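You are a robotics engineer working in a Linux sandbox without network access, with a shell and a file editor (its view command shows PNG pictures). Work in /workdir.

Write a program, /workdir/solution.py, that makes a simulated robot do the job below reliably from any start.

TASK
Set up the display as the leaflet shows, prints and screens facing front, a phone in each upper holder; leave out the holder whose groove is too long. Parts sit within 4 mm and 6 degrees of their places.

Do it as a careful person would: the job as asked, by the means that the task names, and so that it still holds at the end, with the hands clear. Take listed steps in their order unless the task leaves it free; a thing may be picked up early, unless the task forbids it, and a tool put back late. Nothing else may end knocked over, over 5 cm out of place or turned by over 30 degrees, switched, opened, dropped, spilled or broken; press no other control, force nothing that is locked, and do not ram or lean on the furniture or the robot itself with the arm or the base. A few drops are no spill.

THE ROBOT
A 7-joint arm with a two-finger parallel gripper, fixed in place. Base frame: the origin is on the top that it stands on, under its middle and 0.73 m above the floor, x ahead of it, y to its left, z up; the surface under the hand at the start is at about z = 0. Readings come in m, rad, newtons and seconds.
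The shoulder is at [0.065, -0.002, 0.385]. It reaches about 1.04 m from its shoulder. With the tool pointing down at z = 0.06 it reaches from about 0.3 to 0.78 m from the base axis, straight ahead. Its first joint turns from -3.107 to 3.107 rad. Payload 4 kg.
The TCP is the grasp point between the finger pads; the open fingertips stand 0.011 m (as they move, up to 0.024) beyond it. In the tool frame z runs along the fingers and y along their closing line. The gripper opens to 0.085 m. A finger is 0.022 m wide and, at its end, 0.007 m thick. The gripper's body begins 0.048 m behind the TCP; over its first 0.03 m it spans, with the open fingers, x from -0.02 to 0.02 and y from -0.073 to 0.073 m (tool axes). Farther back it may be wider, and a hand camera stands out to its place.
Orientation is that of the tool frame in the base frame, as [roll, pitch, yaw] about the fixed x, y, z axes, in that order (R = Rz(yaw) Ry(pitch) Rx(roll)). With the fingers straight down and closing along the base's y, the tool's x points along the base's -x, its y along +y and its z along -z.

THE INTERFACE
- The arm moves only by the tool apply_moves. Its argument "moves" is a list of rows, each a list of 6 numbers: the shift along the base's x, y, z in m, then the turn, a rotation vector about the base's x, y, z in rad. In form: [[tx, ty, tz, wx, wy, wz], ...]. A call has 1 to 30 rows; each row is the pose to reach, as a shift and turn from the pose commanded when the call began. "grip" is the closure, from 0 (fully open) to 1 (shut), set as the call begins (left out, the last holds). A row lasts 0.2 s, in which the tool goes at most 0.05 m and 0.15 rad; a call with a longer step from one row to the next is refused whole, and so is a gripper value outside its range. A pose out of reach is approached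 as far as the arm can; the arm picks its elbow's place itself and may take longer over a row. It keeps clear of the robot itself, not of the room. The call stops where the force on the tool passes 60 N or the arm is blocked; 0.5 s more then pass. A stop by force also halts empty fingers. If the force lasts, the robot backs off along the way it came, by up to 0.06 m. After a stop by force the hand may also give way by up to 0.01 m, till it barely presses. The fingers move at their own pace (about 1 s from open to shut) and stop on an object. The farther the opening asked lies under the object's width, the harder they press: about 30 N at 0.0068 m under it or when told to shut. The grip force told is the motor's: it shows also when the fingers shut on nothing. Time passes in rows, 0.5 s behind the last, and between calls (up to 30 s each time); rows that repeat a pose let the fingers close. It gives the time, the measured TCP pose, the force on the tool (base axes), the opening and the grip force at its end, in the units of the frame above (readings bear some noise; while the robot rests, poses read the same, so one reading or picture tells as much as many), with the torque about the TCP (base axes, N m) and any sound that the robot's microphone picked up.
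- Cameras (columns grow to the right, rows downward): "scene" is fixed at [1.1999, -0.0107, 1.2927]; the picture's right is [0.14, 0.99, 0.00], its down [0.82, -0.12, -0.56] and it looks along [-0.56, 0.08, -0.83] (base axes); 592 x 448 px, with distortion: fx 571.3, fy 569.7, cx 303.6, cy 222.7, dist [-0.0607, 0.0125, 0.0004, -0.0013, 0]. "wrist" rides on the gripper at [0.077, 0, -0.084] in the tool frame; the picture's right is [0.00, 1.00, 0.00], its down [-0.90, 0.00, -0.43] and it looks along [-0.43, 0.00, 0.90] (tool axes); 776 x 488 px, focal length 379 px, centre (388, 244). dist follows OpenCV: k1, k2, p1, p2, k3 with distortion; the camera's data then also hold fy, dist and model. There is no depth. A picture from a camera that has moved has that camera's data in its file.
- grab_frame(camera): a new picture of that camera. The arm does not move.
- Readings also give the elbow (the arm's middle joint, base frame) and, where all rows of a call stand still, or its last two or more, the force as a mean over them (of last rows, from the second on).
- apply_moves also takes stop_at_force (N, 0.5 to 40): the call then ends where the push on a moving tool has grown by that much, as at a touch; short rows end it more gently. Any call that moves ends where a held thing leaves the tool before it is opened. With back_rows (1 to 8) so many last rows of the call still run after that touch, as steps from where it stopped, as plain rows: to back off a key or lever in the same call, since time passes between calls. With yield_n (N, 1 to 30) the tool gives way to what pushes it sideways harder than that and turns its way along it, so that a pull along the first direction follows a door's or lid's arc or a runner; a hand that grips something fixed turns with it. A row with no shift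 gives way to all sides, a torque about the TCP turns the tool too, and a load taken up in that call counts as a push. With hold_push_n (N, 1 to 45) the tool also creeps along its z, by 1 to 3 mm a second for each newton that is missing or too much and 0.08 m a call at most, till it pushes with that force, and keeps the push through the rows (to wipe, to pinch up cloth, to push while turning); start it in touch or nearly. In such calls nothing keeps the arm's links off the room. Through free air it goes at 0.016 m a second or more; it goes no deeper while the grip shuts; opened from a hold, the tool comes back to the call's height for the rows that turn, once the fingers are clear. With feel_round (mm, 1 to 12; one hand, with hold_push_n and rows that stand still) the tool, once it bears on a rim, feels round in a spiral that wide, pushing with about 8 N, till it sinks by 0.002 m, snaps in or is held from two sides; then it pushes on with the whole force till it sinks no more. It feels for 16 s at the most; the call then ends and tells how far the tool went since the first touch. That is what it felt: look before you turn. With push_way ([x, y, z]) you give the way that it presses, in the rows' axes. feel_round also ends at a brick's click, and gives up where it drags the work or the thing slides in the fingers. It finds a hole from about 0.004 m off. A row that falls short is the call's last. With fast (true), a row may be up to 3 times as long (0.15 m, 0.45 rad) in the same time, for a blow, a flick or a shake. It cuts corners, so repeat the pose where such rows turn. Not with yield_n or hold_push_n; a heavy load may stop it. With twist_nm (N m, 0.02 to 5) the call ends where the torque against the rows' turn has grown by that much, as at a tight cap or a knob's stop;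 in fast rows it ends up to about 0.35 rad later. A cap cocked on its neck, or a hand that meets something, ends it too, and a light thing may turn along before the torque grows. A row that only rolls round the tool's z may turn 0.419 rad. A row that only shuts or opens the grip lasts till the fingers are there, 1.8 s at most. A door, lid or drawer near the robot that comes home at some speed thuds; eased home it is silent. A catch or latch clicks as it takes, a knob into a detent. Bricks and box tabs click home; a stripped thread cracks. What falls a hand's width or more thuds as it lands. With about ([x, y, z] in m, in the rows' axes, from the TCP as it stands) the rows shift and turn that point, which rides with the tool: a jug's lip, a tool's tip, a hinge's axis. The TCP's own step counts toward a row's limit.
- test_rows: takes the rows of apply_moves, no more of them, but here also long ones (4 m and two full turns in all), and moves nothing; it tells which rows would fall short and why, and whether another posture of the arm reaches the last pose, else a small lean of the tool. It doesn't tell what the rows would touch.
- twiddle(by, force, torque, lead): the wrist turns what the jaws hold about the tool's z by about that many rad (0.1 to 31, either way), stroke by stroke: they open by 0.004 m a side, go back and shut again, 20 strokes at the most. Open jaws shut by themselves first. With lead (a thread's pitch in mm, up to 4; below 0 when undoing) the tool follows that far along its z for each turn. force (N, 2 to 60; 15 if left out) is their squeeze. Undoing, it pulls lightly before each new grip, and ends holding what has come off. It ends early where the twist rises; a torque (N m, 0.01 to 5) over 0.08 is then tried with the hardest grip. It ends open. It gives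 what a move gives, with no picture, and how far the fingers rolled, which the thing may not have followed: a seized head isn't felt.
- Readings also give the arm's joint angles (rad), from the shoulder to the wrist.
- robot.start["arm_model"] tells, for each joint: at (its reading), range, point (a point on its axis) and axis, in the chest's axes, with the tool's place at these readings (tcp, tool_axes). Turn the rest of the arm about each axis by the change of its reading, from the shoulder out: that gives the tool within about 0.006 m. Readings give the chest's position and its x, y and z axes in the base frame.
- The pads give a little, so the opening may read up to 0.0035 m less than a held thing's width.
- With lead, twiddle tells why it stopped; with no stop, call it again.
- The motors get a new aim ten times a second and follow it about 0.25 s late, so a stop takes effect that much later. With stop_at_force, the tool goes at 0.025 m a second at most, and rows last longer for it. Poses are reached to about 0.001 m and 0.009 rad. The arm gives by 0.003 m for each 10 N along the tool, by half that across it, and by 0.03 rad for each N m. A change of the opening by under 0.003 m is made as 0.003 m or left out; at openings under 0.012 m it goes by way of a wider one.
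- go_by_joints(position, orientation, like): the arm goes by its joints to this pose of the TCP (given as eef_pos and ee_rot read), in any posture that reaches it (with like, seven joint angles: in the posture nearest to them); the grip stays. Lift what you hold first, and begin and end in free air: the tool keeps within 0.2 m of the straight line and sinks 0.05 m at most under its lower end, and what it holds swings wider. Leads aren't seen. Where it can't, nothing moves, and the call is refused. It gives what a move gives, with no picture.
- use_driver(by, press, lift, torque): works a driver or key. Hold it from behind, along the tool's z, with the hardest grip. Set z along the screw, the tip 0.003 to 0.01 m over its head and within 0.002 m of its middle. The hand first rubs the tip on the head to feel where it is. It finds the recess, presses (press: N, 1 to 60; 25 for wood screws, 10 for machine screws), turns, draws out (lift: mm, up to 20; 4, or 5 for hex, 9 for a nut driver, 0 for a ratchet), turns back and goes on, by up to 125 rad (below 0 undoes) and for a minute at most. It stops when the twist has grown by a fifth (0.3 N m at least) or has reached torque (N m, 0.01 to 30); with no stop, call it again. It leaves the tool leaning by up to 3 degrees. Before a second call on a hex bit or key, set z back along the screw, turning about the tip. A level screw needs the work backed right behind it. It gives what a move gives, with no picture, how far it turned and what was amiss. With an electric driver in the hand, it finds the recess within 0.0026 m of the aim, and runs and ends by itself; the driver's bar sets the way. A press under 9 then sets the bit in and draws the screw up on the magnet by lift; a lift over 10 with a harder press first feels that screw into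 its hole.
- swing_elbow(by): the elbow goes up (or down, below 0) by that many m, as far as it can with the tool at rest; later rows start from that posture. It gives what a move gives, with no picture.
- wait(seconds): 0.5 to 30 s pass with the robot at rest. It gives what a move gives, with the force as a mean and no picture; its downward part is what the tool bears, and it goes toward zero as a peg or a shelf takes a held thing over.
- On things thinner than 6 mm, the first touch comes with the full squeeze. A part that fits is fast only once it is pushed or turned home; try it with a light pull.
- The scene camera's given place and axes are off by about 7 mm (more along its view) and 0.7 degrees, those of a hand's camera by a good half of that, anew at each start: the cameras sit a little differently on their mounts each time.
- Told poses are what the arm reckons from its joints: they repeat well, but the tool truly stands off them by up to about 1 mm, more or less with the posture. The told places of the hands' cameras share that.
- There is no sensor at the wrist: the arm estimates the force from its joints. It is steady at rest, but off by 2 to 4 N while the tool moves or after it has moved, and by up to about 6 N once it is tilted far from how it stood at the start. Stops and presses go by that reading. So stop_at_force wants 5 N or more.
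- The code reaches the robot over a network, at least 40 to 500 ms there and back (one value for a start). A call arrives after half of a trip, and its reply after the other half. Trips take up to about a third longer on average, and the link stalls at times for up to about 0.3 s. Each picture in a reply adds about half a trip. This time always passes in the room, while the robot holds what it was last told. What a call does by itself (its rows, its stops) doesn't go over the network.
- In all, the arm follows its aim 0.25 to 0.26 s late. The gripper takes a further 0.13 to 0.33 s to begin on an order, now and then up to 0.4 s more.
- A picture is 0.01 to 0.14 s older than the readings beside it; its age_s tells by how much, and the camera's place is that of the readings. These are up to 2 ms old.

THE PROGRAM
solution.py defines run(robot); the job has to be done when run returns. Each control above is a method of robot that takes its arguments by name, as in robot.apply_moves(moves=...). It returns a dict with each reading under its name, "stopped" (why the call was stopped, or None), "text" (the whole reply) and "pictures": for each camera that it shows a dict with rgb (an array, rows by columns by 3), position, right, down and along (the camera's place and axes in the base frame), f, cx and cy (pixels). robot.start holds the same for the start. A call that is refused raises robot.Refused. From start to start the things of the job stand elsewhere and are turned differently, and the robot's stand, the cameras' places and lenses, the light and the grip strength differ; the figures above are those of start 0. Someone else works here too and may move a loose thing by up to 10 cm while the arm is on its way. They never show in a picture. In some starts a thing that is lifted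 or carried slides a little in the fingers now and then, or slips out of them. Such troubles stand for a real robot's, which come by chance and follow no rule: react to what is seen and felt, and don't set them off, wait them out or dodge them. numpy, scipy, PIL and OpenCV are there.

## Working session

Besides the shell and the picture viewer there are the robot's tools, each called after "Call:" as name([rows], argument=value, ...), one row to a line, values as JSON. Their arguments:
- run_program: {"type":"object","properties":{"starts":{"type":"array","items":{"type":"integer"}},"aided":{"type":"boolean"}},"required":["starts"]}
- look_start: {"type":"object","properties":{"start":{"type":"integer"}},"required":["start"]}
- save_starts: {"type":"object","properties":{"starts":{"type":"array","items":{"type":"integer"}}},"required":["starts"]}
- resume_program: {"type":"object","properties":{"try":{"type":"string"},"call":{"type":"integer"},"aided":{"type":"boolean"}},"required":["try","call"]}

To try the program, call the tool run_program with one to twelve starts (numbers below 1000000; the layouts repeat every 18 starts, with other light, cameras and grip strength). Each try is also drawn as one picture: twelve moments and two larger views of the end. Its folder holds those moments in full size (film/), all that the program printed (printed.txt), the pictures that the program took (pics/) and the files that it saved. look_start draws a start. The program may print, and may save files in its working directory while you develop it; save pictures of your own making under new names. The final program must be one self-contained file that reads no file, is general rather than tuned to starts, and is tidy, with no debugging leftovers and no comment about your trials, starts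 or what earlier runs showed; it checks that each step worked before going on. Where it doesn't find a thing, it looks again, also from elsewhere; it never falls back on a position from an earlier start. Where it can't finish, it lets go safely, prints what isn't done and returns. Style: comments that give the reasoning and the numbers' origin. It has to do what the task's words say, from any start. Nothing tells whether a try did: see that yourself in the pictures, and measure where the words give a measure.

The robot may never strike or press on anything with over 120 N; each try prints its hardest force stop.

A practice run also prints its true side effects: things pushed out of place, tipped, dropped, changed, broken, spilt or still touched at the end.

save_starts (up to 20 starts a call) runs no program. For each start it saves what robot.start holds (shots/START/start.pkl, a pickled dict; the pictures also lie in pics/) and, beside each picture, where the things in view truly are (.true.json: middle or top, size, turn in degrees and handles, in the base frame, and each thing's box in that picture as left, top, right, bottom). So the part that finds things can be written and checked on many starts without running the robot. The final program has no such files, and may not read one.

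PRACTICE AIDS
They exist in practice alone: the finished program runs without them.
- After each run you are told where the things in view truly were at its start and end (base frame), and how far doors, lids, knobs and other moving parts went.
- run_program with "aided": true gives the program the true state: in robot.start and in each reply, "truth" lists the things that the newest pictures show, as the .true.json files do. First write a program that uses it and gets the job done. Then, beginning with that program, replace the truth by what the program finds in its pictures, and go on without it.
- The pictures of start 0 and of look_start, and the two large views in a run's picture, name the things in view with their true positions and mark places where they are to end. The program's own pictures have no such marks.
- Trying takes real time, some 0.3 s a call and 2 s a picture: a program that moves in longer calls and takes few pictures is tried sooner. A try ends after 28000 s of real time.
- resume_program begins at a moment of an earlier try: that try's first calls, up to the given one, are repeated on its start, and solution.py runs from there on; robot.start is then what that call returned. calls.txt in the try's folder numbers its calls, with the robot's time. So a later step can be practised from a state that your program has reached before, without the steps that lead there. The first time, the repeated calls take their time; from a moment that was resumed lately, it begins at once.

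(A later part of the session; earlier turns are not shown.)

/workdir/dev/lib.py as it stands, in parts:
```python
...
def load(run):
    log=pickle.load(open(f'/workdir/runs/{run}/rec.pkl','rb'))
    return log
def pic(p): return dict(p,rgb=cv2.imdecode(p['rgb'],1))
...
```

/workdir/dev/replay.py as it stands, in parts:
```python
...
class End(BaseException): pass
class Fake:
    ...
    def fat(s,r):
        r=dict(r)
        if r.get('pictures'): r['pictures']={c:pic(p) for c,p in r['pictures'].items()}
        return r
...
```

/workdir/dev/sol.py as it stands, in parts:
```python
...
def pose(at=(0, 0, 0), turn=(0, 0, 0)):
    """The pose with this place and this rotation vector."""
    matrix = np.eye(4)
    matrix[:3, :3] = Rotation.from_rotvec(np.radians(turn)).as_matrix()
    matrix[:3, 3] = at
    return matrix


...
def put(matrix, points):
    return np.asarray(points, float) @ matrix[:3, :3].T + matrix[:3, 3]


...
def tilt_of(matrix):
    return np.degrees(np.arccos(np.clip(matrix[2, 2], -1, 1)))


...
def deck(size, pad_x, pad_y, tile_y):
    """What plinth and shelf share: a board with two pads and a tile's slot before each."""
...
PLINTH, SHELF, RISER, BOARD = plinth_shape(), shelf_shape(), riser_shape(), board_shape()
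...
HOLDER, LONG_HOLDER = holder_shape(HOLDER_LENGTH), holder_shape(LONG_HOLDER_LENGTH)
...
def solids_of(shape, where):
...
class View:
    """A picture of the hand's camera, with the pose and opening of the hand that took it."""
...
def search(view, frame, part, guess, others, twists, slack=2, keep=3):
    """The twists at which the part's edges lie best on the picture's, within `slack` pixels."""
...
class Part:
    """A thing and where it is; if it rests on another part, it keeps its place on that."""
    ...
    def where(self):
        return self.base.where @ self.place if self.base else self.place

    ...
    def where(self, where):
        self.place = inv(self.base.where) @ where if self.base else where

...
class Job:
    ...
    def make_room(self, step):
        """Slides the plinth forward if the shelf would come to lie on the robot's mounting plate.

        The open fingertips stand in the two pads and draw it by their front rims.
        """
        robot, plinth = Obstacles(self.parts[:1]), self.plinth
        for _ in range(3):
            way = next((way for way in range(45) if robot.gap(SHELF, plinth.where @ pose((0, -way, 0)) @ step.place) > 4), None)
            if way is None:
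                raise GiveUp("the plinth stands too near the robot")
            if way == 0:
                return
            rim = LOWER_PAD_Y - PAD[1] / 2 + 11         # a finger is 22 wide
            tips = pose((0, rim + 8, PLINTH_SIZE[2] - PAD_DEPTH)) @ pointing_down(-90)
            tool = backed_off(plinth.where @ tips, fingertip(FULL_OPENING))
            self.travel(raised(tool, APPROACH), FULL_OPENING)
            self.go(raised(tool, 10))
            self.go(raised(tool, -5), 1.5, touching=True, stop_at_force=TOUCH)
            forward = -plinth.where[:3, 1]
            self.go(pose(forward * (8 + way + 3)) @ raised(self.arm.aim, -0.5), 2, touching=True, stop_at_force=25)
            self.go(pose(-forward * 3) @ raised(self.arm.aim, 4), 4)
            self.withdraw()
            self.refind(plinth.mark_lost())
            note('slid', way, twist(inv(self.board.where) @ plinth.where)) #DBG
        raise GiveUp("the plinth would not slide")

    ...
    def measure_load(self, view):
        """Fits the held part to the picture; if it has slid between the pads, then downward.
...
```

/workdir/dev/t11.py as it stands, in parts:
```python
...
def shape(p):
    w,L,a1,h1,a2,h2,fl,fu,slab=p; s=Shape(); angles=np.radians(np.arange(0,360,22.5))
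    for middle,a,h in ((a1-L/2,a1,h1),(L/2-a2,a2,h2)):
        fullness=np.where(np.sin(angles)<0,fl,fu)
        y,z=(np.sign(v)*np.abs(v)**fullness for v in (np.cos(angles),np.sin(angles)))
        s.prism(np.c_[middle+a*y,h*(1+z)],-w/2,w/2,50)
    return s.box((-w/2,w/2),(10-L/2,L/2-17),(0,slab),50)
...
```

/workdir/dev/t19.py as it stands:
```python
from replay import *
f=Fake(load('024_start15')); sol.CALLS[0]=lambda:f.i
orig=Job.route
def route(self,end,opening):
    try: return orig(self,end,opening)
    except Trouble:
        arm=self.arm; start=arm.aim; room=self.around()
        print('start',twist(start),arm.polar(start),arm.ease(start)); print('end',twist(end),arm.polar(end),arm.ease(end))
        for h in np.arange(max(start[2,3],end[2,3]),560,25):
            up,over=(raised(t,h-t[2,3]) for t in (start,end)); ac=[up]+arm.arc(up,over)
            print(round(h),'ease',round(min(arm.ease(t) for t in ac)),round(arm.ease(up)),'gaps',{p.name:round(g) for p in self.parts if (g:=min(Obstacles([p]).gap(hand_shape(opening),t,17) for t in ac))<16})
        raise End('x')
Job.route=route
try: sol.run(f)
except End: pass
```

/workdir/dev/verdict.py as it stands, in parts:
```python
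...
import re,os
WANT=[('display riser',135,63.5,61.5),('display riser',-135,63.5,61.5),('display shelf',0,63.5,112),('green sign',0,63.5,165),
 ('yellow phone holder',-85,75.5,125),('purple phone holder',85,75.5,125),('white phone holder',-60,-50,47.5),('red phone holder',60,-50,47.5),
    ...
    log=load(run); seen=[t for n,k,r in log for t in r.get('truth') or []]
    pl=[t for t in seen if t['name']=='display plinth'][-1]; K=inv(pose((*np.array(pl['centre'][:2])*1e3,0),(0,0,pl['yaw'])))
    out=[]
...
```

```bash
cd /workdir/dev; sed -i 's/024_start15/026_start23/' t19.py; sed -i "s/gap(hand_shape(opening),t,17) for t in ac))<16})/gap(hand_shape(opening),arm.in_reach(t),17) for t in ac))<16},{p.name:round(g) for p in self.parts if self.load and p is not self.load and (g:=min(Obstacles([p]).gap(self.load.shape,arm.in_reach(t)@self.held,27) for t in ac))<26})/" t19.py; python3 t19.py; for s in 12 22 27 35; do python3 verdict.py 026_start$s | grep -v "no grasp"; done; for s in 12 22 27 35; do echo == $s; grep -E "phone|rests .* holder" ../runs/026_start$s/notes.txt | grep -v "fit " | head -32 | cut -c1-140; done
```

```text
start [ 323.71 -393.74  102.31 -171.37   -0.28   54.01] [-41.35 592.6  102.31 -22.91  26.44  41.54] 129.8981286859298
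end [ 228.82  -38.89  186.05 -107.22  107.42   33.57] [-51.03 272.98 186.05  22.06  27.01 -39.08] 35.229378956599845
186 ease 35 128 gaps {} {'robot': 4, 'riser': 23}
211 ease 41 125 gaps {} {'robot': 4}
236 ease 49 121 gaps {} {'robot': 4}
261 ease 59 117 gaps {} {'robot': 4}
286 ease 71 111 gaps {} {'robot': 4}
311 ease 84 104 gaps {} {'robot': 4}
336 ease 96 96 gaps {} {'robot': 4}
361 ease 88 88 gaps {} {'robot': 4}
386 ease 78 78 gaps {} {'robot': 4}
411 ease 68 68 gaps {} {'robot': 4}
436 ease 57 57 gaps {} {'robot': 4}
461 ease 45 45 gaps {} {'robot': 4}
486 ease 32 32 gaps {} {'robot': 4}
511 ease 19 19 gaps {} {'robot': 5}
536 ease 6 6 gaps {} {'robot': 24}
== 026_start12 535 yellow phone holder [-0.6 -4.1  0. ] yaw 0 tilt 0; purple phone holder [ 1.3 -6.2  0. ] yaw 0 tilt 0; dummy phone [-0.6 -4.4  0. ] yaw 0 tilt 20; dummy phone [-0.1 -5.1  0. ] yaw 0 tilt 21
== 026_start22 376 yellow phone holder [-2.  -2.5  0. ] yaw 0 tilt 0; purple phone holder [-0.  -2.5  0. ] yaw 1 tilt 0; dummy phone [-3. -3.  0.] yaw 0 tilt 20; dummy phone [ -0. -26.   3.] yaw 2 tilt 0
== 026_start27 548 purple phone holder [ 3.  -6.5  0. ] yaw 1 tilt 0; dummy phone [ 2. -6.  0.] yaw 1 tilt 21
    71 LOW ELBOW [-55.4 74.3 2.58 43.7 8.42 72.9 42.2]
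    72 LOW ELBOW [-55.4 74.3 2.52 43.7 8.42 72.9 42.2]
    73 LOW ELBOW [-55.4 74.3 2.52 43.7 8.42 72.9 42.2]
    149 LOW ELBOW [-49.9 75.1 -51.0 131.4 92.5 11.4 22.2]
    150 LOW ELBOW [-48.6 85.4 -55.1 130.1 110.2 20.6 6.82]
    151 LOW ELBOW [-48.6 85.4 -55.1 130.1 110.1 20.6 6.82]
    152 LOW ELBOW [-48.6 85.4 -55.2 130.1 110.2 20.6 6.82]
== 026_start35 670 yellow phone holder [-2.  -4.5  0. ] yaw -1 tilt 0; purple phone holder [ 1.  -4.5  0. ] yaw 4 tilt 0; yellow name tile [-0.  -2.5  0. ] yaw 0 tilt 0; dummy phone [-3. -4.  0.] yaw 0 tilt 20; dummy phone [-2. -3.  0.] yaw 4 tilt 21
== 12
132 rests yellow holder [-1.54 -0.84 0.30 -0.06 -0.26 0.28] [1.85 0.38]
153 rests purple holder [0.27 -0.45 0.15 0.02 -0.30 -0.14] [0.51 0.33]
173 rests white holder [-0.10 -1.01 -0.94 0.20 0.14 -0.42] [1.43 0.49]
194 rests red holder [-0.48 -1.63 0.41 0.14 -0.25 0.10] [1.82 0.30]
294 rests yellow holder [-2.37 -0.95 -0.11 -0.29 -0.12 -0.04] [2.56 0.32]
294 rests purple holder [0.27 -0.78 0.16 0.27 -0.26 -0.70] [0.91 0.79]
294 rests white holder [-0.04 -1.59 -0.84 0.31 0.11 -0.63] [1.90 0.72]
294 rests red holder [-1.03 -1.72 0.40 -0.09 -0.17 -0.03] [2.05 0.20]
306 rests yellow holder [-0.70 -0.10 -0.19 -0.08 0.39 0.37] [0.61 0.54]
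313 rests yellow holder [-0.90 -0.28 -0.29 -0.33 0.56 0.30] [0.78 0.72]
313 rests purple holder [0.29 -0.72 0.21 0.45 -0.17 -1.06] [0.93 1.16]
313 rests white holder [-0.01 -1.68 -0.83 0.37 0.08 -0.60] [2.00 0.71]
313 rests red holder [-1.17 -1.80 0.39 -0.31 -0.11 -0.17] [2.11 0.37]
313 grasp phone 0.12 [-0.00 0.05 129.6] -90.00 6.00
322 held phone [-0.28 0.50 0.25 0.06 0.06 0.07] 0.82 276
325 held phone [-0.09 0.06 0.31 0.04 0.12 -0.04] 0.84 276
327 held phone [-0.18 0.07 0.28 0.03 0.15 -0.03] 0.79 276
334 rests phone [-0.96 0.22 -0.41 -0.13 -0.28 0.21] [1.43 0.37]
334 grasp phone 0.12 [-0.00 0.05 129.6] -90.00 6.00
343 held phone [-0.13 0.44 0.64 0.03 -0.26 0.02] 0.76 276
346 held phone [-0.15 0.05 0.23 0.03 0.13 -0.01] 0.82 280
348 held phone [-0.15 0.04 0.18 0.02 0.09 0.03] 0.80 279
355 rests phone [0.28 2.49 -0.71 -1.11 0.06 0.50] [3.99 1.22]
355 grasp phone 1.82 [-0.00 0.14 129.6] -90.00 18.00
366 rests phone [-0.31 1.00 -0.28 -0.99 0.09 -1.07] [2.28 1.46]
372 rests yellow holder [-0.16 -0.59 0.24 -0.44 0.60 -0.43] [0.50 0.86]
372 rests purple holder [-0.14 -1.81 0.34 0.41 -0.23 0.14] [1.99 0.49]
372 rests white holder [-0.04 -1.63 -0.82 0.39 0.01 -0.61] [1.95 0.72]
372 rests red holder [-1.21 -1.72 0.37 -0.52 -0.06 -0.30] [2.01 0.60]
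372 rests phone [-1.36 1.44 0.06 0.59 -0.70 0.63] [2.35 1.11]
372 rests phone [0.08 2.08 0.37 -1.04 0.30 -0.46] [3.45 1.18]
372 grasp phone 1.47 [-0.00 0.14 129.6] -90.00 18.00
== 22
127 rests yellow holder [-0.96 -0.73 -0.31 0.20 -0.16 0.02] [1.33 0.25]
149 rests purple holder [-0.28 -0.73 0.66 -0.09 0.20 0.67] [0.98 0.71]
170 rests white holder [0.07 -1.30 -1.17 -0.22 0.08 0.22] [1.70 0.32]
191 rests red holder [-0.36 -1.54 0.07 0.48 0.24 -0.07] [1.73 0.54]
283 rests yellow holder [-2.36 -1.31 -0.36 -0.16 -0.12 -0.12] [2.73 0.24]
283 rests purple holder [-0.21 -1.54 0.80 0.26 0.33 1.41] [1.82 1.47]
283 rests white holder [0.03 -2.04 -0.80 -0.04 0.04 0.04] [2.18 0.07]
283 rests red holder [-0.90 -1.65 0.26 0.26 0.28 -0.39] [1.94 0.55]
289 rests yellow holder [-2.37 -1.35 -0.54 -0.50 -0.18 -0.27] [2.75 0.60]
289 rests purple holder [-0.25 -1.38 0.83 0.47 0.50 1.33] [1.75 1.50]
289 rests white holder [0.21 -2.06 -0.51 0.13 0.05 0.06] [2.17 0.15]
289 rests red holder [-0.93 -1.61 0.49 0.05 0.34 -0.45] [1.89 0.57]
295 rests yellow holder [-2.28 -1.39 -0.66 -0.75 -0.18 -0.07] [2.68 0.78]
295 rests purple holder [-0.38 -1.34 0.95 0.69 0.65 1.44] [1.85 1.73]
295 rests white holder [0.11 -1.90 -0.46 0.27 0.02 0.00] [2.05 0.27]
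295 rests red holder [-1.02 -1.78 0.49 -0.13 0.38 -0.46] [2.01 0.62]
301 rests yellow holder [-2.34 -1.54 -0.66 -0.99 -0.22 -0.01] [2.78 1.01]
301 rests purple holder [-0.82 -1.49 2.75 2.33 1.82 1.51] [3.57 3.32]
301 rests white holder [0.16 -1.96 -0.46 0.40 0.07 0.04] [2.16 0.40]
301 rests red holder [-1.07 -1.79 0.54 -0.32 0.41 -0.51] [1.99 0.73]
301 grasp phone 0.49 [-0.00 0.09 129.6] -90.00 12.00
309 held phone [-1.03 0.63 0.14 -0.13 0.72 -0.08] 0.82 310
312 held phone [-0.22 -0.01 0.25 0.02 0.21 0.03] 0.92 311
314 held phone [-0.14 0.03 0.14 0.02 0.06 0.03] 0.93 311
321 rests phone [-0.75 1.01 -0.80 0.35 0.08 -0.40] [1.17 0.53]
321 grasp phone 1.92 [-0.00 0.18 129.6] -90.00 24.00
330 held phone [-0.57 0.57 0.07 0.19 0.51 -0.06] 0.82 311
333 held phone [-0.32 0.14 0.22 0.05 0.22 -0.08] 0.80 311
335 held phone [-0.32 0.02 0.18 -0.02 0.15 -0.06] 0.83 310
342 rests phone [0.52 0.90 0.09 -0.44 -0.50 1.04] [1.47 1.24]
348 rests yellow holder [-1.70 -1.18 0.25 -1.21 -0.19 -0.41] [1.94 1.29]
348 rests purple holder [-0.93 -1.56 2.77 2.31 1.80 2.29] [3.63 3.72]
== 27
127 rests yellow holder [-1.72 -0.28 0.06 0.38 0.09 0.11] [1.74 0.41]
168 rests purple holder [0.56 -0.22 0.92 0.19 0.24 -0.02] [1.16 0.30]
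189 rests white holder [0.42 -0.80 -0.94 -0.08 0.28 -0.45] [1.32 0.54]
210 rests red holder [0.66 -1.17 0.29 0.21 0.21 -0.62] [1.48 0.69]
294 rests yellow holder [-1.79 -0.71 -0.09 0.26 0.16 0.36] [1.91 0.48]
294 rests purple holder [-0.45 -0.53 0.99 0.47 0.46 0.37] [1.24 0.76]
294 rests white holder [0.18 -1.59 -0.97 0.06 0.35 -0.66] [1.90 0.75]
294 rests red holder [0.48 -2.33 0.46 0.00 0.18 -0.34] [2.43 0.38]
294 grasp phone 1.38 [-0.00 0.14 129.6] -90.00 18.00
303 held phone [-0.56 0.27 0.14 -0.03 0.52 -0.01] 0.94 323
306 held phone [-0.24 0.05 0.21 0.07 0.12 -0.04] 0.93 323
308 held phone [-0.22 0.08 0.15 0.04 0.09 -0.03] 0.93 323
315 rests phone [0.61 2.26 -0.12 0.34 -0.23 0.51] [1.85 0.65]
315 grasp phone 2.39 [-0.00 0.18 129.6] -90.00 24.00
324 held phone [-0.05 0.38 0.33 -0.06 0.75 -0.03] 0.96 324
327 held phone [-0.08 -0.03 0.01 0.07 0.10 -0.03] 0.88 324
329 held phone [-0.07 0.04 0.03 0.03 0.03 -0.02] 0.86 324
336 rests phone [0.46 1.68 -0.64 -1.04 -0.33 -0.32] [3.08 1.14]
336 grasp phone 5.88 [-0.00 0.29 129.7] -90.00 42.00
347 rests phone [0.04 2.57 -1.31 -0.17 -0.45 0.33] [3.13 0.58]
347 grasp phone 5.88 [-0.00 0.29 129.7] -90.00 42.00
358 rests phone [0.12 2.92 -1.45 -0.11 -0.38 0.11] [3.40 0.41]
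358 grasp phone 5.88 [-0.00 0.29 129.7] -90.00 42.00
369 rests phone [0.18 2.73 -1.41 -0.14 -0.45 0.23] [3.26 0.53]
369 grasp phone 5.88 [-0.00 0.29 129.7] -90.00 42.00
380 rests phone [0.63 2.17 -1.57 -0.16 -0.53 0.28] [2.85 0.62]
380 grasp phone 5.82 [-0.00 0.26 129.6] -90.00 36.00
391 rests phone [0.60 1.83 -1.77 -0.81 -0.95 0.98] [3.42 1.59]
391 grasp phone 5.88 [-0.00 0.29 129.7] -90.00 42.00
402 rests phone [-0.51 1.94 -1.99 -0.48 -0.64 0.61] [3.49 1.00]
402 grasp phone 5.88 [-0.00 0.29 129.7] -90.00 42.00
413 rests phone [-0.66 2.24 -1.82 -0.51 -0.60 1.74] [3.70 1.91]
== 35
127 rests yellow holder [-1.51 -0.36 0.18 0.70 0.11 -0.59] [1.60 0.92]
149 rests purple holder [-0.29 -0.55 0.12 0.12 0.10 0.21] [0.65 0.26]
170 rests white holder [-0.29 -1.59 -1.14 -0.04 0.26 -0.44] [1.96 0.51]
191 rests red holder [0.65 -0.88 -0.14 0.16 -0.23 -0.20] [1.10 0.34]
283 rests yellow holder [-1.87 -0.57 0.11 0.51 0.13 -0.24] [1.97 0.58]
283 rests purple holder [-0.17 -0.42 1.00 0.49 0.26 0.36] [1.16 0.66]
283 rests white holder [-0.47 -2.03 -1.10 0.03 0.25 -0.65] [2.35 0.69]
283 rests red holder [1.03 -2.03 0.11 -0.09 -0.31 0.16] [2.20 0.36]
283 grasp phone 1.35 [-0.00 0.14 129.6] -90.00 18.00
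292 held phone [-0.62 0.25 0.18 -0.10 0.63 -0.06] 0.90 322
295 held phone [-0.27 0.02 0.23 -0.00 0.12 -0.07] 0.95 322
297 held phone [-0.16 -0.01 0.12 -0.01 0.07 -0.06] 0.95 322
304 rests phone [0.12 0.40 0.11 -0.82 -0.07 0.18] [1.44 0.84]
304 grasp phone 2.14 [-0.00 0.18 129.6] -90.00 24.00
313 held phone [-0.75 0.31 0.31 -0.07 0.58 -0.03] 0.93 322
316 held phone [-0.22 -0.10 0.11 0.03 0.18 0.03] 0.80 322
318 held phone [-0.15 0.02 0.10 0.02 0.07 0.03] 0.84 322
325 rests phone [-0.47 1.06 -1.40 -2.19 -0.20 -0.66] [4.17 2.29]
325 grasp phone 6.01 [-0.00 0.29 129.7] -90.00 42.00
336 rests phone [0.51 1.22 -0.35 -0.14 -0.07 0.83] [1.50 0.84]
342 rests yellow holder [-1.53 0.03 1.16 0.23 0.13 -0.92] [1.88 0.96]
342 rests purple holder [-1.12 -0.55 1.17 0.45 0.32 1.69] [1.69 1.78]
342 rests white holder [-0.52 -1.85 -1.21 0.03 0.36 -0.62] [2.25 0.72]
342 rests red holder [1.14 -2.63 0.08 -0.34 -0.36 0.47] [2.71 0.68]
342 rests phone [-0.06 2.21 -0.88 0.68 -0.51 0.50] [1.77 0.98]
342 rests phone [1.04 2.58 -0.38 -0.34 -0.14 0.80] [3.16 0.88]
353 rests red holder [0.01 2.12 -0.02 0.24 -0.42 -0.57] [2.04 0.75]
353 grasp phone 5.88 [-0.00 0.29 129.7] -90.00 42.00
364 rests phone [-0.57 2.51 -1.37 -0.03 0.03 0.66] [2.94 0.66]
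364 grasp phone 5.86 [-0.00 0.26 129.6] -90.00 36.00
375 rests phone [-0.44 -0.24 -2.10 -2.29 -0.38 -0.34] [3.55 2.34]
375 grasp phone 6.04 [-0.00 0.29 129.7] -90.00 42.00
```

```bash
cd /workdir/dev; cat > trace.py <<'EOF'
"""trace.py RUN regex from to: plinth-relative truth of things whenever it changes"""
from lib import *
import re
log=load(sys.argv[1]); a,b=int(sys.argv[3]),int(sys.argv[4]); last={}
pl=[t for n,k,r in log[:b] for t in r.get('truth') or [] if t['name']=='display plinth'][-1]; K=inv(pose((*np.array(pl['centre'][:2])*1e3,0),(0,0,pl['yaw'])))
notes={}
for l in open(f'/workdir/runs/{sys.argv[1]}/notes.txt'):
    if re.search('down|TROUBLE|STOP|grasp',l): notes.setdefault(int(l.split()[0]),[]).append(l.strip()[:110])
for i,(n,k,r) in enumerate(log[:b]):
    out=[]
    for t in r.get('truth') or []:
        if re.search(sys.argv[2],t['name']):
            p=put(K,np.array(t['centre'])*1e3); key=(t['name'],p[0]>0,abs(p[0])>150); v=(tuple(t['centre']),t['yaw'],t['tilt'])
            if last.get(key)!=v and i>=a and abs(p[0])<150: out.append(f"{t['name'][:8]} {p.round(1)} {(t['yaw']-pl['yaw']+45)%90-45:.0f} t{t['tilt']}")
            last[key]=v
    if out: print(i,n[:5],{x:round(y,2) for x,y in k.items() if x in('grip','stop_at_force')} or '',' | '.join(out))
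    if i>=a and i in notes: print('      ',*notes[i][:2])
EOF
python3 trace.py 026_start12 'dummy|yellow phone|purple phone' 300 385; echo; python3 trace.py 026_start27 'dummy|yellow phone|purple phone' 294 350;
```

```text
302 apply {'stop_at_force': 16} yellow p [-85.6  75.7 125. ] 0 t1
303 apply {'grip': 0.24} yellow p [-86.3  75.  125. ] 0 t0
       313 grasp phone 0.12 [-0.00 0.05 129.6] -90.00 6.00
323 apply  dummy ph [ 17.   45.3 320. ] 0 t9
324 apply  dummy ph [-85.6  78.5 246. ] 0 t11
326 apply {'stop_at_force': 16} dummy ph [-85.6  78.5 216. ] 0 t11
328 apply  dummy ph [-86.3  77.8 209. ] 0 t11
329 apply {'stop_at_force': 8} dummy ph [-85.6  78.5 189. ] 0 t11
330 apply  dummy ph [-85.6  78.5 188. ] 0 t11
       330 down [0.00 0.00 0.00] [-0.75 -0.28 5.96] [-0.20 0.29 0.06] [-0.50 1.10 -1.70]
331 apply {'grip': 0.11} dummy ph [-87.7  89.1 179. ] 0 t20
       334 grasp phone 0.12 [-0.00 0.05 129.6] -90.00 6.00
344 apply  dummy ph [109.6  70.  320. ] -1 t9
345 apply  dummy ph [ 84.1  77.1 246. ] -1 t10
347 apply {'stop_at_force': 16} dummy ph [ 83.4  77.8 216. ] -1 t10
348 grab_  dummy ph [ 84.9  77.8 216. ] -1 t10
349 apply  dummy ph [ 84.9  77.8 210. ] -1 t11
350 apply {'stop_at_force': 8} dummy ph [ 84.9  77.8 182. ] -1 t11
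       351 down [0.00 0.00 0.00] [1.12 -0.17 -0.28] [-0.08 -0.43 0.13] [1.60 1.50 1.60]
352 apply {'grip': 0.11} dummy ph [ 84.9  93.3 179. ] 0 t24 | purple p [ 84.9  75.  125. ] -1 t2
353 apply  dummy ph [ 84.9  90.5 179. ] 0 t21 | purple p [ 84.9  75.  125. ] 0 t0
       355 grasp phone 1.82 [-0.00 0.14 129.6] -90.00 18.00
360 apply {'grip': 0.26} dummy ph [ 84.1  89.8 179. ] 0 t21
362 apply {'stop_at_force': 16} dummy ph [ 84.1  77.1 184. ] 0 t11 | purple p [ 84.9  73.5 125. ] -1 t0
363 apply {'grip': 0.11} dummy ph [ 84.1  89.8 179. ] 0 t21
364 apply  purple p [ 84.9  73.5 125. ] 0 t0
       372 grasp phone 1.47 [-0.00 0.14 129.6] -90.00 18.00
379 apply {'stop_at_force': 16} dummy ph [ 82.7  77.1 182. ] 0 t11
380 apply {'grip': 0.11} dummy ph [ 82.7  91.2 179. ] 0 t22 | purple p [ 85.6  74.2 125. ] 0 t1
381 apply  dummy ph [ 83.4  89.1 179. ] 0 t21 | purple p [ 85.6  74.2 125. ] 0 t0
382 apply  dummy ph [ 82.7  89.8 179. ] 0 t21
       383 grasp phone 1.92 [-0.00 0.18 129.6] -90.00 24.00

       294 grasp phone 1.38 [-0.00 0.14 129.6] -90.00 18.00
304 apply  dummy ph [ 67.  13. 319.] 0 t10
305 apply  dummy ph [-85.  78. 245.] 0 t11
307 apply {'stop_at_force': 16} dummy ph [-85.  78. 215.] 0 t11
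308 grab_  dummy ph [-85.  78. 216.] 0 t11
309 apply  dummy ph [-85.  77. 208.] 1 t11
310 apply {'stop_at_force': 8} dummy ph [-85.  77. 182.] 1 t11 | yellow p [-86.  73. 125.] 1 t0
       311 down [0.00 0.00 0.00] [0.33 -0.52 0.38] [-0.29 -0.28 0.26] [0.60 -0.20 0.50]
312 apply {'grip': 0.11} dummy ph [-85.  89. 179.] 1 t21 | yellow p [-86.  74. 125.] 1 t1
313 apply  dummy ph [-85.  88. 179.] 1 t20 | yellow p [-86.  73. 125.] 1 t0
       315 grasp phone 2.39 [-0.00 0.18 129.6] -90.00 24.00
325 apply  dummy ph [131.  55. 322.] 0 t10
326 apply  dummy ph [ 87.  79. 247.] 1 t10
328 apply {'stop_at_force': 16} dummy ph [ 87.  78. 217.] 1 t10
330 apply  dummy ph [ 87.  77. 210.] 0 t10
331 apply {'stop_at_force': 8} dummy ph [ 87.  77. 182.] 0 t10
       332 down [0.00 0.00 0.00] [0.07 0.14 -1.02] [0.19 -0.27 -0.41] [-0.40 1.50 1.10]
333 apply {'grip': 0.11} dummy ph [ 86.  91. 179.] 0 t22 | purple p [ 86.  74. 125.] 0 t1
334 apply  dummy ph [ 86.  90. 179.] 0 t21 | purple p [ 86.  74. 125.] 0 t0
       336 grasp phone 5.88 [-0.00 0.29 129.7] -90.00 42.00
341 apply {'grip': 0.26} dummy ph [ 86.  89. 179.] 0 t21 | purple p [ 86.  73. 125.] 0 t0
342 apply  purple p [ 86.  74. 125.] 0 t0
343 apply {'stop_at_force': 16} dummy ph [ 87.  75. 183.] 0 t11 | purple p [ 86.  71. 125.] 0 t0
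344 apply {'grip': 0.11} dummy ph [ 86.  91. 179.] 0 t25 | purple p [ 86.  72. 126.] 0 t4
345 apply  dummy ph [ 86.  87. 179.] 0 t21 | purple p [ 86.  71. 125.] 0 t0
       347 grasp phone 5.88 [-0.00 0.29 129.7] -90.00 42.00
```

```bash
cd /workdir/dev; python3 trace.py 026_start22 'dummy|yellow phone|purple phone' 300 376 | cut -c1-150; echo; python3 trace.py 026_start35 'dummy|yellow phone|purple phone' 283 340 | cut -c1-150
```

```text
       301 TROUBLE yellow holder no grasp suits both places 301 TROUBLE yellow holder no grasp suits both places
310 apply  dummy ph [ 68.  12. 321.] 0 t9
311 apply  dummy ph [-88.  78. 245.] 0 t11
312 grab_  dummy ph [-87.  78. 245.] 0 t11
313 apply {'stop_at_force': 16} dummy ph [-87.  78. 217.] 0 t11
315 apply  dummy ph [-88.  78. 209.] 0 t11
316 apply {'stop_at_force': 8} dummy ph [-88.  77. 182.] 0 t11
       317 down [0.00 0.00 0.00] [-0.50 -0.18 -0.69] [-0.13 0.08 -0.20] [-0.70 0.70 1.00]
318 apply {'grip': 0.11} dummy ph [-88.  85. 180.] 0 t18
319 apply  dummy ph [-88.  87. 179.] 0 t20
       321 grasp phone 1.92 [-0.00 0.18 129.6] -90.00 24.00
331 apply  dummy ph [ 87.  74. 324.] 2 t8
332 apply  dummy ph [ 87.  74. 249.] 2 t8
334 apply {'stop_at_force': 16} dummy ph [ 88.  74. 219.] 2 t8
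336 apply  dummy ph [ 87.  73. 213.] 2 t8
337 apply {'stop_at_force': 8} dummy ph [ 87.  73. 183.] 2 t8
       338 down [0.00 0.00 0.00] [0.32 -0.96 -2.54] [-0.24 -0.05 0.06] [0.50 1.30 0.30]
339 apply {'grip': 0.11} dummy ph [ 85.  89. 179.] 1 t22 | purple p [ 85.  73. 125.] 1 t1
340 apply  dummy ph [ 85.  88. 179.] 1 t21 | purple p [ 85.  72. 125.] 1 t0
       348 TROUBLE purple holder no grasp suits both places 348 TROUBLE purple holder no grasp suits both places
353 apply {'grip': 0.26} purple p [ 85.  73. 125.] 1 t0
355 apply  dummy ph [ 84. 105. 226.] 1 t21
357 apply  dummy ph [ 84. 104. 252.] 1 t21
358 apply  dummy ph [ 87.  72. 248.] 3 t8
359 grab_  dummy ph [ 87.  72. 249.] 3 t8
360 apply {'stop_at_force': 16} dummy ph [ 86.  72. 218.] 2 t8
362 apply  dummy ph [ 86.  73. 211.] 2 t7
363 apply {'stop_at_force': 8} dummy ph [ 87.  73. 183.] 2 t7
       364 down [0.00 0.00 0.00] [-0.07 0.49 -1.82] [0.15 -0.04 -0.15] [-0.90 -0.10 0.30]
365 apply {'grip': 0.11} dummy ph [ 85.  73. 182.] 2 t7
367 apply  dummy ph [ 85.  64. 182.] 2 t0

       283 grasp phone 1.35 [-0.00 0.14 129.6] -90.00 18.00
293 apply  dummy ph [ 66.  13. 320.] 0 t9
294 apply  dummy ph [-86.  77. 245.] 0 t10
296 apply {'stop_at_force': 16} dummy ph [-86.  78. 214.] 0 t10
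297 grab_  dummy ph [-86.  77. 215.] 0 t10
298 apply  dummy ph [-86.  77. 209.] 0 t10
299 apply {'stop_at_force': 8} dummy ph [-86.  77. 182.] 0 t10
       300 down [0.00 0.00 0.00] [0.11 -0.30 0.31] [0.12 -0.09 -0.09] [-1.00 -0.10 2.00]
301 apply {'grip': 0.11} dummy ph [-86.  90. 180.] 0 t21 | yellow p [-86.  74. 125.] 0 t1
302 apply  dummy ph [-86.  88. 179.] 0 t20 | yellow p [-86.  74. 125.] 0 t0
       304 grasp phone 2.14 [-0.00 0.18 129.6] -90.00 24.00
314 apply  dummy ph [130.  54. 322.] 0 t10
315 apply  dummy ph [ 85.  78. 247.] 0 t10
317 apply {'stop_at_force': 16} dummy ph [ 85.  78. 217.] 0 t10
319 apply  dummy ph [ 85.  77. 210.] 0 t10
320 apply {'stop_at_force': 8} dummy ph [ 85.  77. 182.] 0 t10
       321 down [0.00 0.00 0.00] [-0.10 -0.39 -0.68] [-0.13 -0.03 -0.10] [-1.00 0.50 2.60]
322 apply {'grip': 0.11} dummy ph [ 85.  90. 179.] 0 t22
323 apply  dummy ph [ 85.  89. 179.] 0 t21
       325 grasp phone 6.01 [-0.00 0.29 129.7] -90.00 42.00
332 apply {'stop_at_force': 16} dummy ph [ 85.  78. 184.] 2 t10
333 apply {'grip': 0.11} dummy ph [ 85.  89. 179.] 1 t21 | purple p [ 85.  74. 125.] 1 t0
334 apply  dummy ph [ 85.  90. 179.] 1 t21
```

```bash
cd /workdir/dev; cat > collect2.py <<'EOF'
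"""collect2.py RUN [stop]: replays a run and stores each measure()/measure_load() case with the truth"""
from replay import *
SH={id(v):k for k,v in vars(sol).items() if isinstance(v,Shape)}
run=sys.argv[1]; stop=int(sys.argv[2]) if len(sys.argv)>2 else 1e9
f=Fake(load(run)); sol.CALLS[0]=lambda:f.i; cases=[]; pics={}; truth={}
_look=Job.look
def look(self):
    v=_look(self); v.index=f.i; v.opening=self.arm.opening; v.balance=self.arm.balance
    if f.i>stop: raise End('stop')
    return v
Job.look=look
def known():
    out=[]
    for n,k,r in f.log[:f.i+1]:
        for t in r.get('truth') or []: out.append(t)
    return out[-150:]
def snap_(job): return [dict(name=p.name,shape=SH[id(p.shape)],where=p.where.copy(),colour=p.colour,load=p is job.load) for p in job.parts]
def vs(views):
    for v in views: pics[v.index]=dict(p=f.log[v.index][2]['pictures']['wrist'],opening=v.opening,mount=inv(v.tool)@v.camera,balance=v.balance,truth=f.log[v.index][2].get('truth'))
    return [v.index for v in views]
_m=Job.measure
def measure(self,step,views):
    c=dict(kind='measure',run=run,i=f.i,parts=snap_(self),k=self.parts.index(step.part),base=self.parts.index(step.base),deck=self.parts.index(step.deck),place=step.place,views=vs(views),truth=known())
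    _m(self,step,views); c['result']=step.part.where.copy(); cases.append(c)
Job.measure=measure
_l=Job.measure_load
def ml(self,view):
    c=dict(kind='load',run=run,i=f.i,parts=snap_(self),k=self.parts.index(self.load),held=self.held.copy(),grasp=self.grasp.tool,views=vs([view]),truth=known())
    r=_l(self,view); c['result']=self.held.copy(); cases.append(c); return r
Job.measure_load=ml
try: sol.run(f)
except End as e: print('END',e)
import os; os.makedirs('/tmp/cases',exist_ok=True)
pickle.dump((cases,pics),open(f'/tmp/cases/{run}.pkl','wb')); print(run,len(cases),f.i)
EOF
(python3 collect2.py 026_start12 374 | tail -1; python3 collect2.py 026_start22 350 | tail -1) & (python3 collect2.py 026_start27 340| tail -1; python3 collect2.py 026_start35 345| tail -1); wait
```

```text
026_start27 68 347
026_start12 94 383
026_start35 81 353
026_start22 110 356
```

```bash
cd /workdir/dev; cat > cs.py <<'EOF'
from lib import *
def cases_of(runs=None):
    for fn in sorted(glob.glob('/tmp/cases/*.pkl')):
        if runs and not any(r in fn for r in runs): continue
        cases,pics=pickle.load(open(fn,'rb'))
        for c in cases: c['pics']=pics; yield c
class J(Job):
    def __init__(s,c):
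        s.parts=[Part(p['name'],getattr(sol,p['shape']),p['where'],colour=p['colour']) for p in c['parts']]
        s.load=next((q for q,p in zip(s.parts,c['parts']) if p['load']),None); s.board=s.parts[2]; s.plinth=s.parts[1]
        s.views=[]
        for i in c['views']:
            d=c['pics'][i]; p=pic(d['p']); v=View(p,d['opening'],d['mount'],d['balance']); v.raw=p['rgb']; v.wood=solids_of(BOARD,s.board.where)[:1]; s.views.append(v)
        s.part=s.parts[c['k']]
def tname(n): return {'shelf':'display shelf','plinth':'display plinth','phone':'dummy phone','riser':'display riser','sign':'green sign'}.get(n,n.replace(' holder',' phone holder'))
def true_of(c,part,mid):
    m=put(part.where,mid); ts=[t for t in c['truth'] if t['name']==tname(part.name) and norm(np.array(t['centre'])*1e3-m)<40]
    return ts[-1] if ts else None
def mid_of(shape):
    return {HOLDER:(0,0,20.5),RISER:(0,0,44.5),SHELF:(0,0,17)}.get(shape,(0,0,shape.skin[:,2].max()/2))
EOF
cat > t21.py <<'EOF'
from cs import *
rows={}
for c in cases_of():
    P=c['parts']; p=P[c['k']]; shape=getattr(sol,p['shape']); mid=mid_of(shape)
    if c['kind']=='load':
        d=c['pics'][c['views'][0]]; v=View(pic(d['p']),d['opening'],d['mount']); w=v.tool@c['result']; w0=v.tool@inv(c['grasp'])
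        ts=[t for t in d['truth'] if t['name']==tname(p['name']) and norm(np.array(t['centre'])*1e3-put(w,mid))<20]
        if not ts: continue
        e=w[:3,:3].T@(np.array(ts[0]['centre'])*1e3-put(w,mid)); e0=w[:3,:3].T@(np.array(ts[0]['centre'])*1e3-put(w0,mid))
        rows.setdefault(('held',p['name'] if shape is HOLDER else p['shape']),[]).append(np.r_[e,ts[0]['tilt']-tilt_of(w),e0])
    else:
        j=type('x',(),{})(); part=Part(p['name'],shape,c['result']); t=true_of(c,part,mid)
        dk=P[c['deck']]; deck=Part(dk['name'],getattr(sol,dk['shape']),dk['where']); td=true_of(c,deck,mid_of(deck.shape))
        if not t or not td: continue
        R=deck.where[:3,:3].T
        true=R@(np.array(t['centre'])-td['centre'])*1e3; est=R@(put(part.where,mid)-put(deck.where,mid_of(deck.shape)))
        nom=R@(put(P[c['base']]['where']@c['place'],mid)-put(deck.where,mid_of(deck.shape)))
        rows.setdefault((f"rest{len(c['views'])}",p['name'] if shape is HOLDER else p['shape']),[]).append(np.r_[true-est,t['tilt']-tilt_of(part.where),true-nom])
print('truth - estimate (x y z tilt), truth - unmeasured/nominal (x y z)')
for k,v in sorted(rows.items()): v=np.array(v); print(k,len(v),v.mean(0),v.std(0))
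EOF
python3 t21.py
```

```text
truth - estimate (x y z tilt), truth - unmeasured/nominal (x y z)
('held', 'PHONE') 24 [ 0.41 -0.84  0.96 -0.42 -0.01 -0.69  0.56] [0.59 0.55 0.35 0.23 0.51 0.72 0.43]
('held', 'RISER') 24 [ 0.33  0.24  0.03 -0.07  0.02  0.59 -0.09] [0.51 0.66 0.34 0.42 0.46 0.88 1.07]
('held', 'SHELF') 12 [-0.14 -0.16 -0.31 -0.16 -0.35  0.32 -0.17] [0.63 0.43 0.4  0.27 1.34 0.42 0.48]
('held', 'SIGN') 12 [ 0.38  0.08 -0.09 -0.23  0.05  0.28 -0.02] [0.52 0.5  0.4  0.27 0.55 0.35 0.4 ]
('held', 'TILE') 56 [ 0.43 -0.13  0.14 -0.06  0.02  0.25  0.04] [0.5  0.54 0.36 0.46 0.45 0.7  0.56]
('held', 'purple holder') 14 [-0.05  0.21  0.04  0.32  0.38  0.71 -0.05] [0.83 0.76 0.7  0.81 1.   0.87 0.7 ]
('held', 'red holder') 12 [ 0.39 -0.49  0.15  0.14 -0.08 -0.24  0.58] [0.5  0.73 0.34 0.53 0.41 0.68 0.31]
('held', 'white holder') 12 [ 0.59 -0.42  0.11 -0.09  0.3   0.58 -0.32] [0.42 0.73 0.47 0.39 0.38 0.63 0.45]
('held', 'yellow holder') 12 [-1.59  0.1   0.35  0.09 -1.22  0.25  0.44] [0.65 0.54 0.32 0.67 0.95 0.45 0.38]
('rest1', 'PHONE') 10 [ 0.1  -0.48  0.53  0.59 -0.09  1.25 -0.58] [0.56 1.27 1.37 1.05 0.78 1.35 1.2 ]
('rest1', 'RISER') 8 [ 0.17 -0.48  0.53 -0.14  0.07 -0.22  0.5 ] [0.31 0.6  0.39 0.09 0.16 0.45 0.07]
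('rest1', 'SHELF') 4 [ 0.19 -0.93  0.27 -0.15  0.43 -1.31  0.03] [0.32 0.45 0.31 0.06 0.87 0.4  0.03]
('rest1', 'SIGN') 4 [ 0.14  0.09  0.16 -0.2   0.04 -0.04  0.1 ] [0.32 0.2  0.17 0.04 0.06 0.05 0.  ]
('rest1', 'TILE') 16 [-0.26 -0.5   0.14 -0.25 -0.28 -0.62 -0.03] [0.25 0.52 0.25 0.13 0.34 0.55 0.1 ]
('rest1', 'purple holder') 4 [-0.34 -0.17  0.04 -0.24 -0.25 -0.68  0.5 ] [0.42 0.32 0.33 0.09 0.43 0.39 0.07]
('rest1', 'red holder') 4 [-0.08  0.28 -0.8  -0.3   0.04 -1.12 -0.64] [0.28 0.35 0.19 0.07 0.52 0.12 0.03]
('rest1', 'white holder') 4 [ 0.08 -0.68  1.56 -0.22  0.18 -1.84  0.51] [0.19 0.17 0.14 0.04 0.37 0.17 0.1 ]
('rest1', 'yellow holder') 5 [-0.34  0.41  0.55 -0.32 -1.61 -0.13  0.56] [0.59 0.29 0.22 0.14 0.77 0.49 0.07]
('rest3', 'PHONE') 6 [ 0.21 -0.86  0.22  0.91 -0.45  1.2  -1.07] [0.45 0.44 0.22 0.32 1.27 2.02 1.15]
('rest3', 'SHELF') 11 [ 0.08 -0.48 -0.44 -0.35  0.04 -1.37  0.09] [0.34 0.34 0.16 0.11 0.66 0.38 0.03]
('rest3', 'SIGN') 11 [ 0.25  0.15 -0.03 -0.12  0.18  0.13  0.1 ] [0.28 0.3  0.14 0.06 0.25 0.3  0.  ]
('rest3', 'TILE') 44 [-0.19 -0.22 -0.07 -0.39 -0.27 -0.55  0.14] [0.26 0.53 0.52 0.3  0.43 0.48 0.26]
('rest3', 'purple holder') 11 [ 0.23  0.14 -0.72 -1.21  0.05 -1.23  0.37] [0.39 0.37 0.87 0.99 0.18 0.77 0.07]
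('rest3', 'red holder') 11 [ 0.35  0.72 -0.98 -0.43 -0.14 -1.1  -0.61] [0.62 0.29 0.13 0.17 0.38 0.13 0.07]
('rest3', 'white holder') 11 [-0.02  0.07  1.24 -0.23 -0.   -1.84  0.46] [0.3  0.12 0.28 0.11 0.26 0.11 0.08]
('rest3', 'yellow holder') 11 [ 0.18  0.46  0.62 -0.44 -1.59 -0.31  0.53] [0.41 0.34 0.5  0.23 0.68 0.54 0.16]
```

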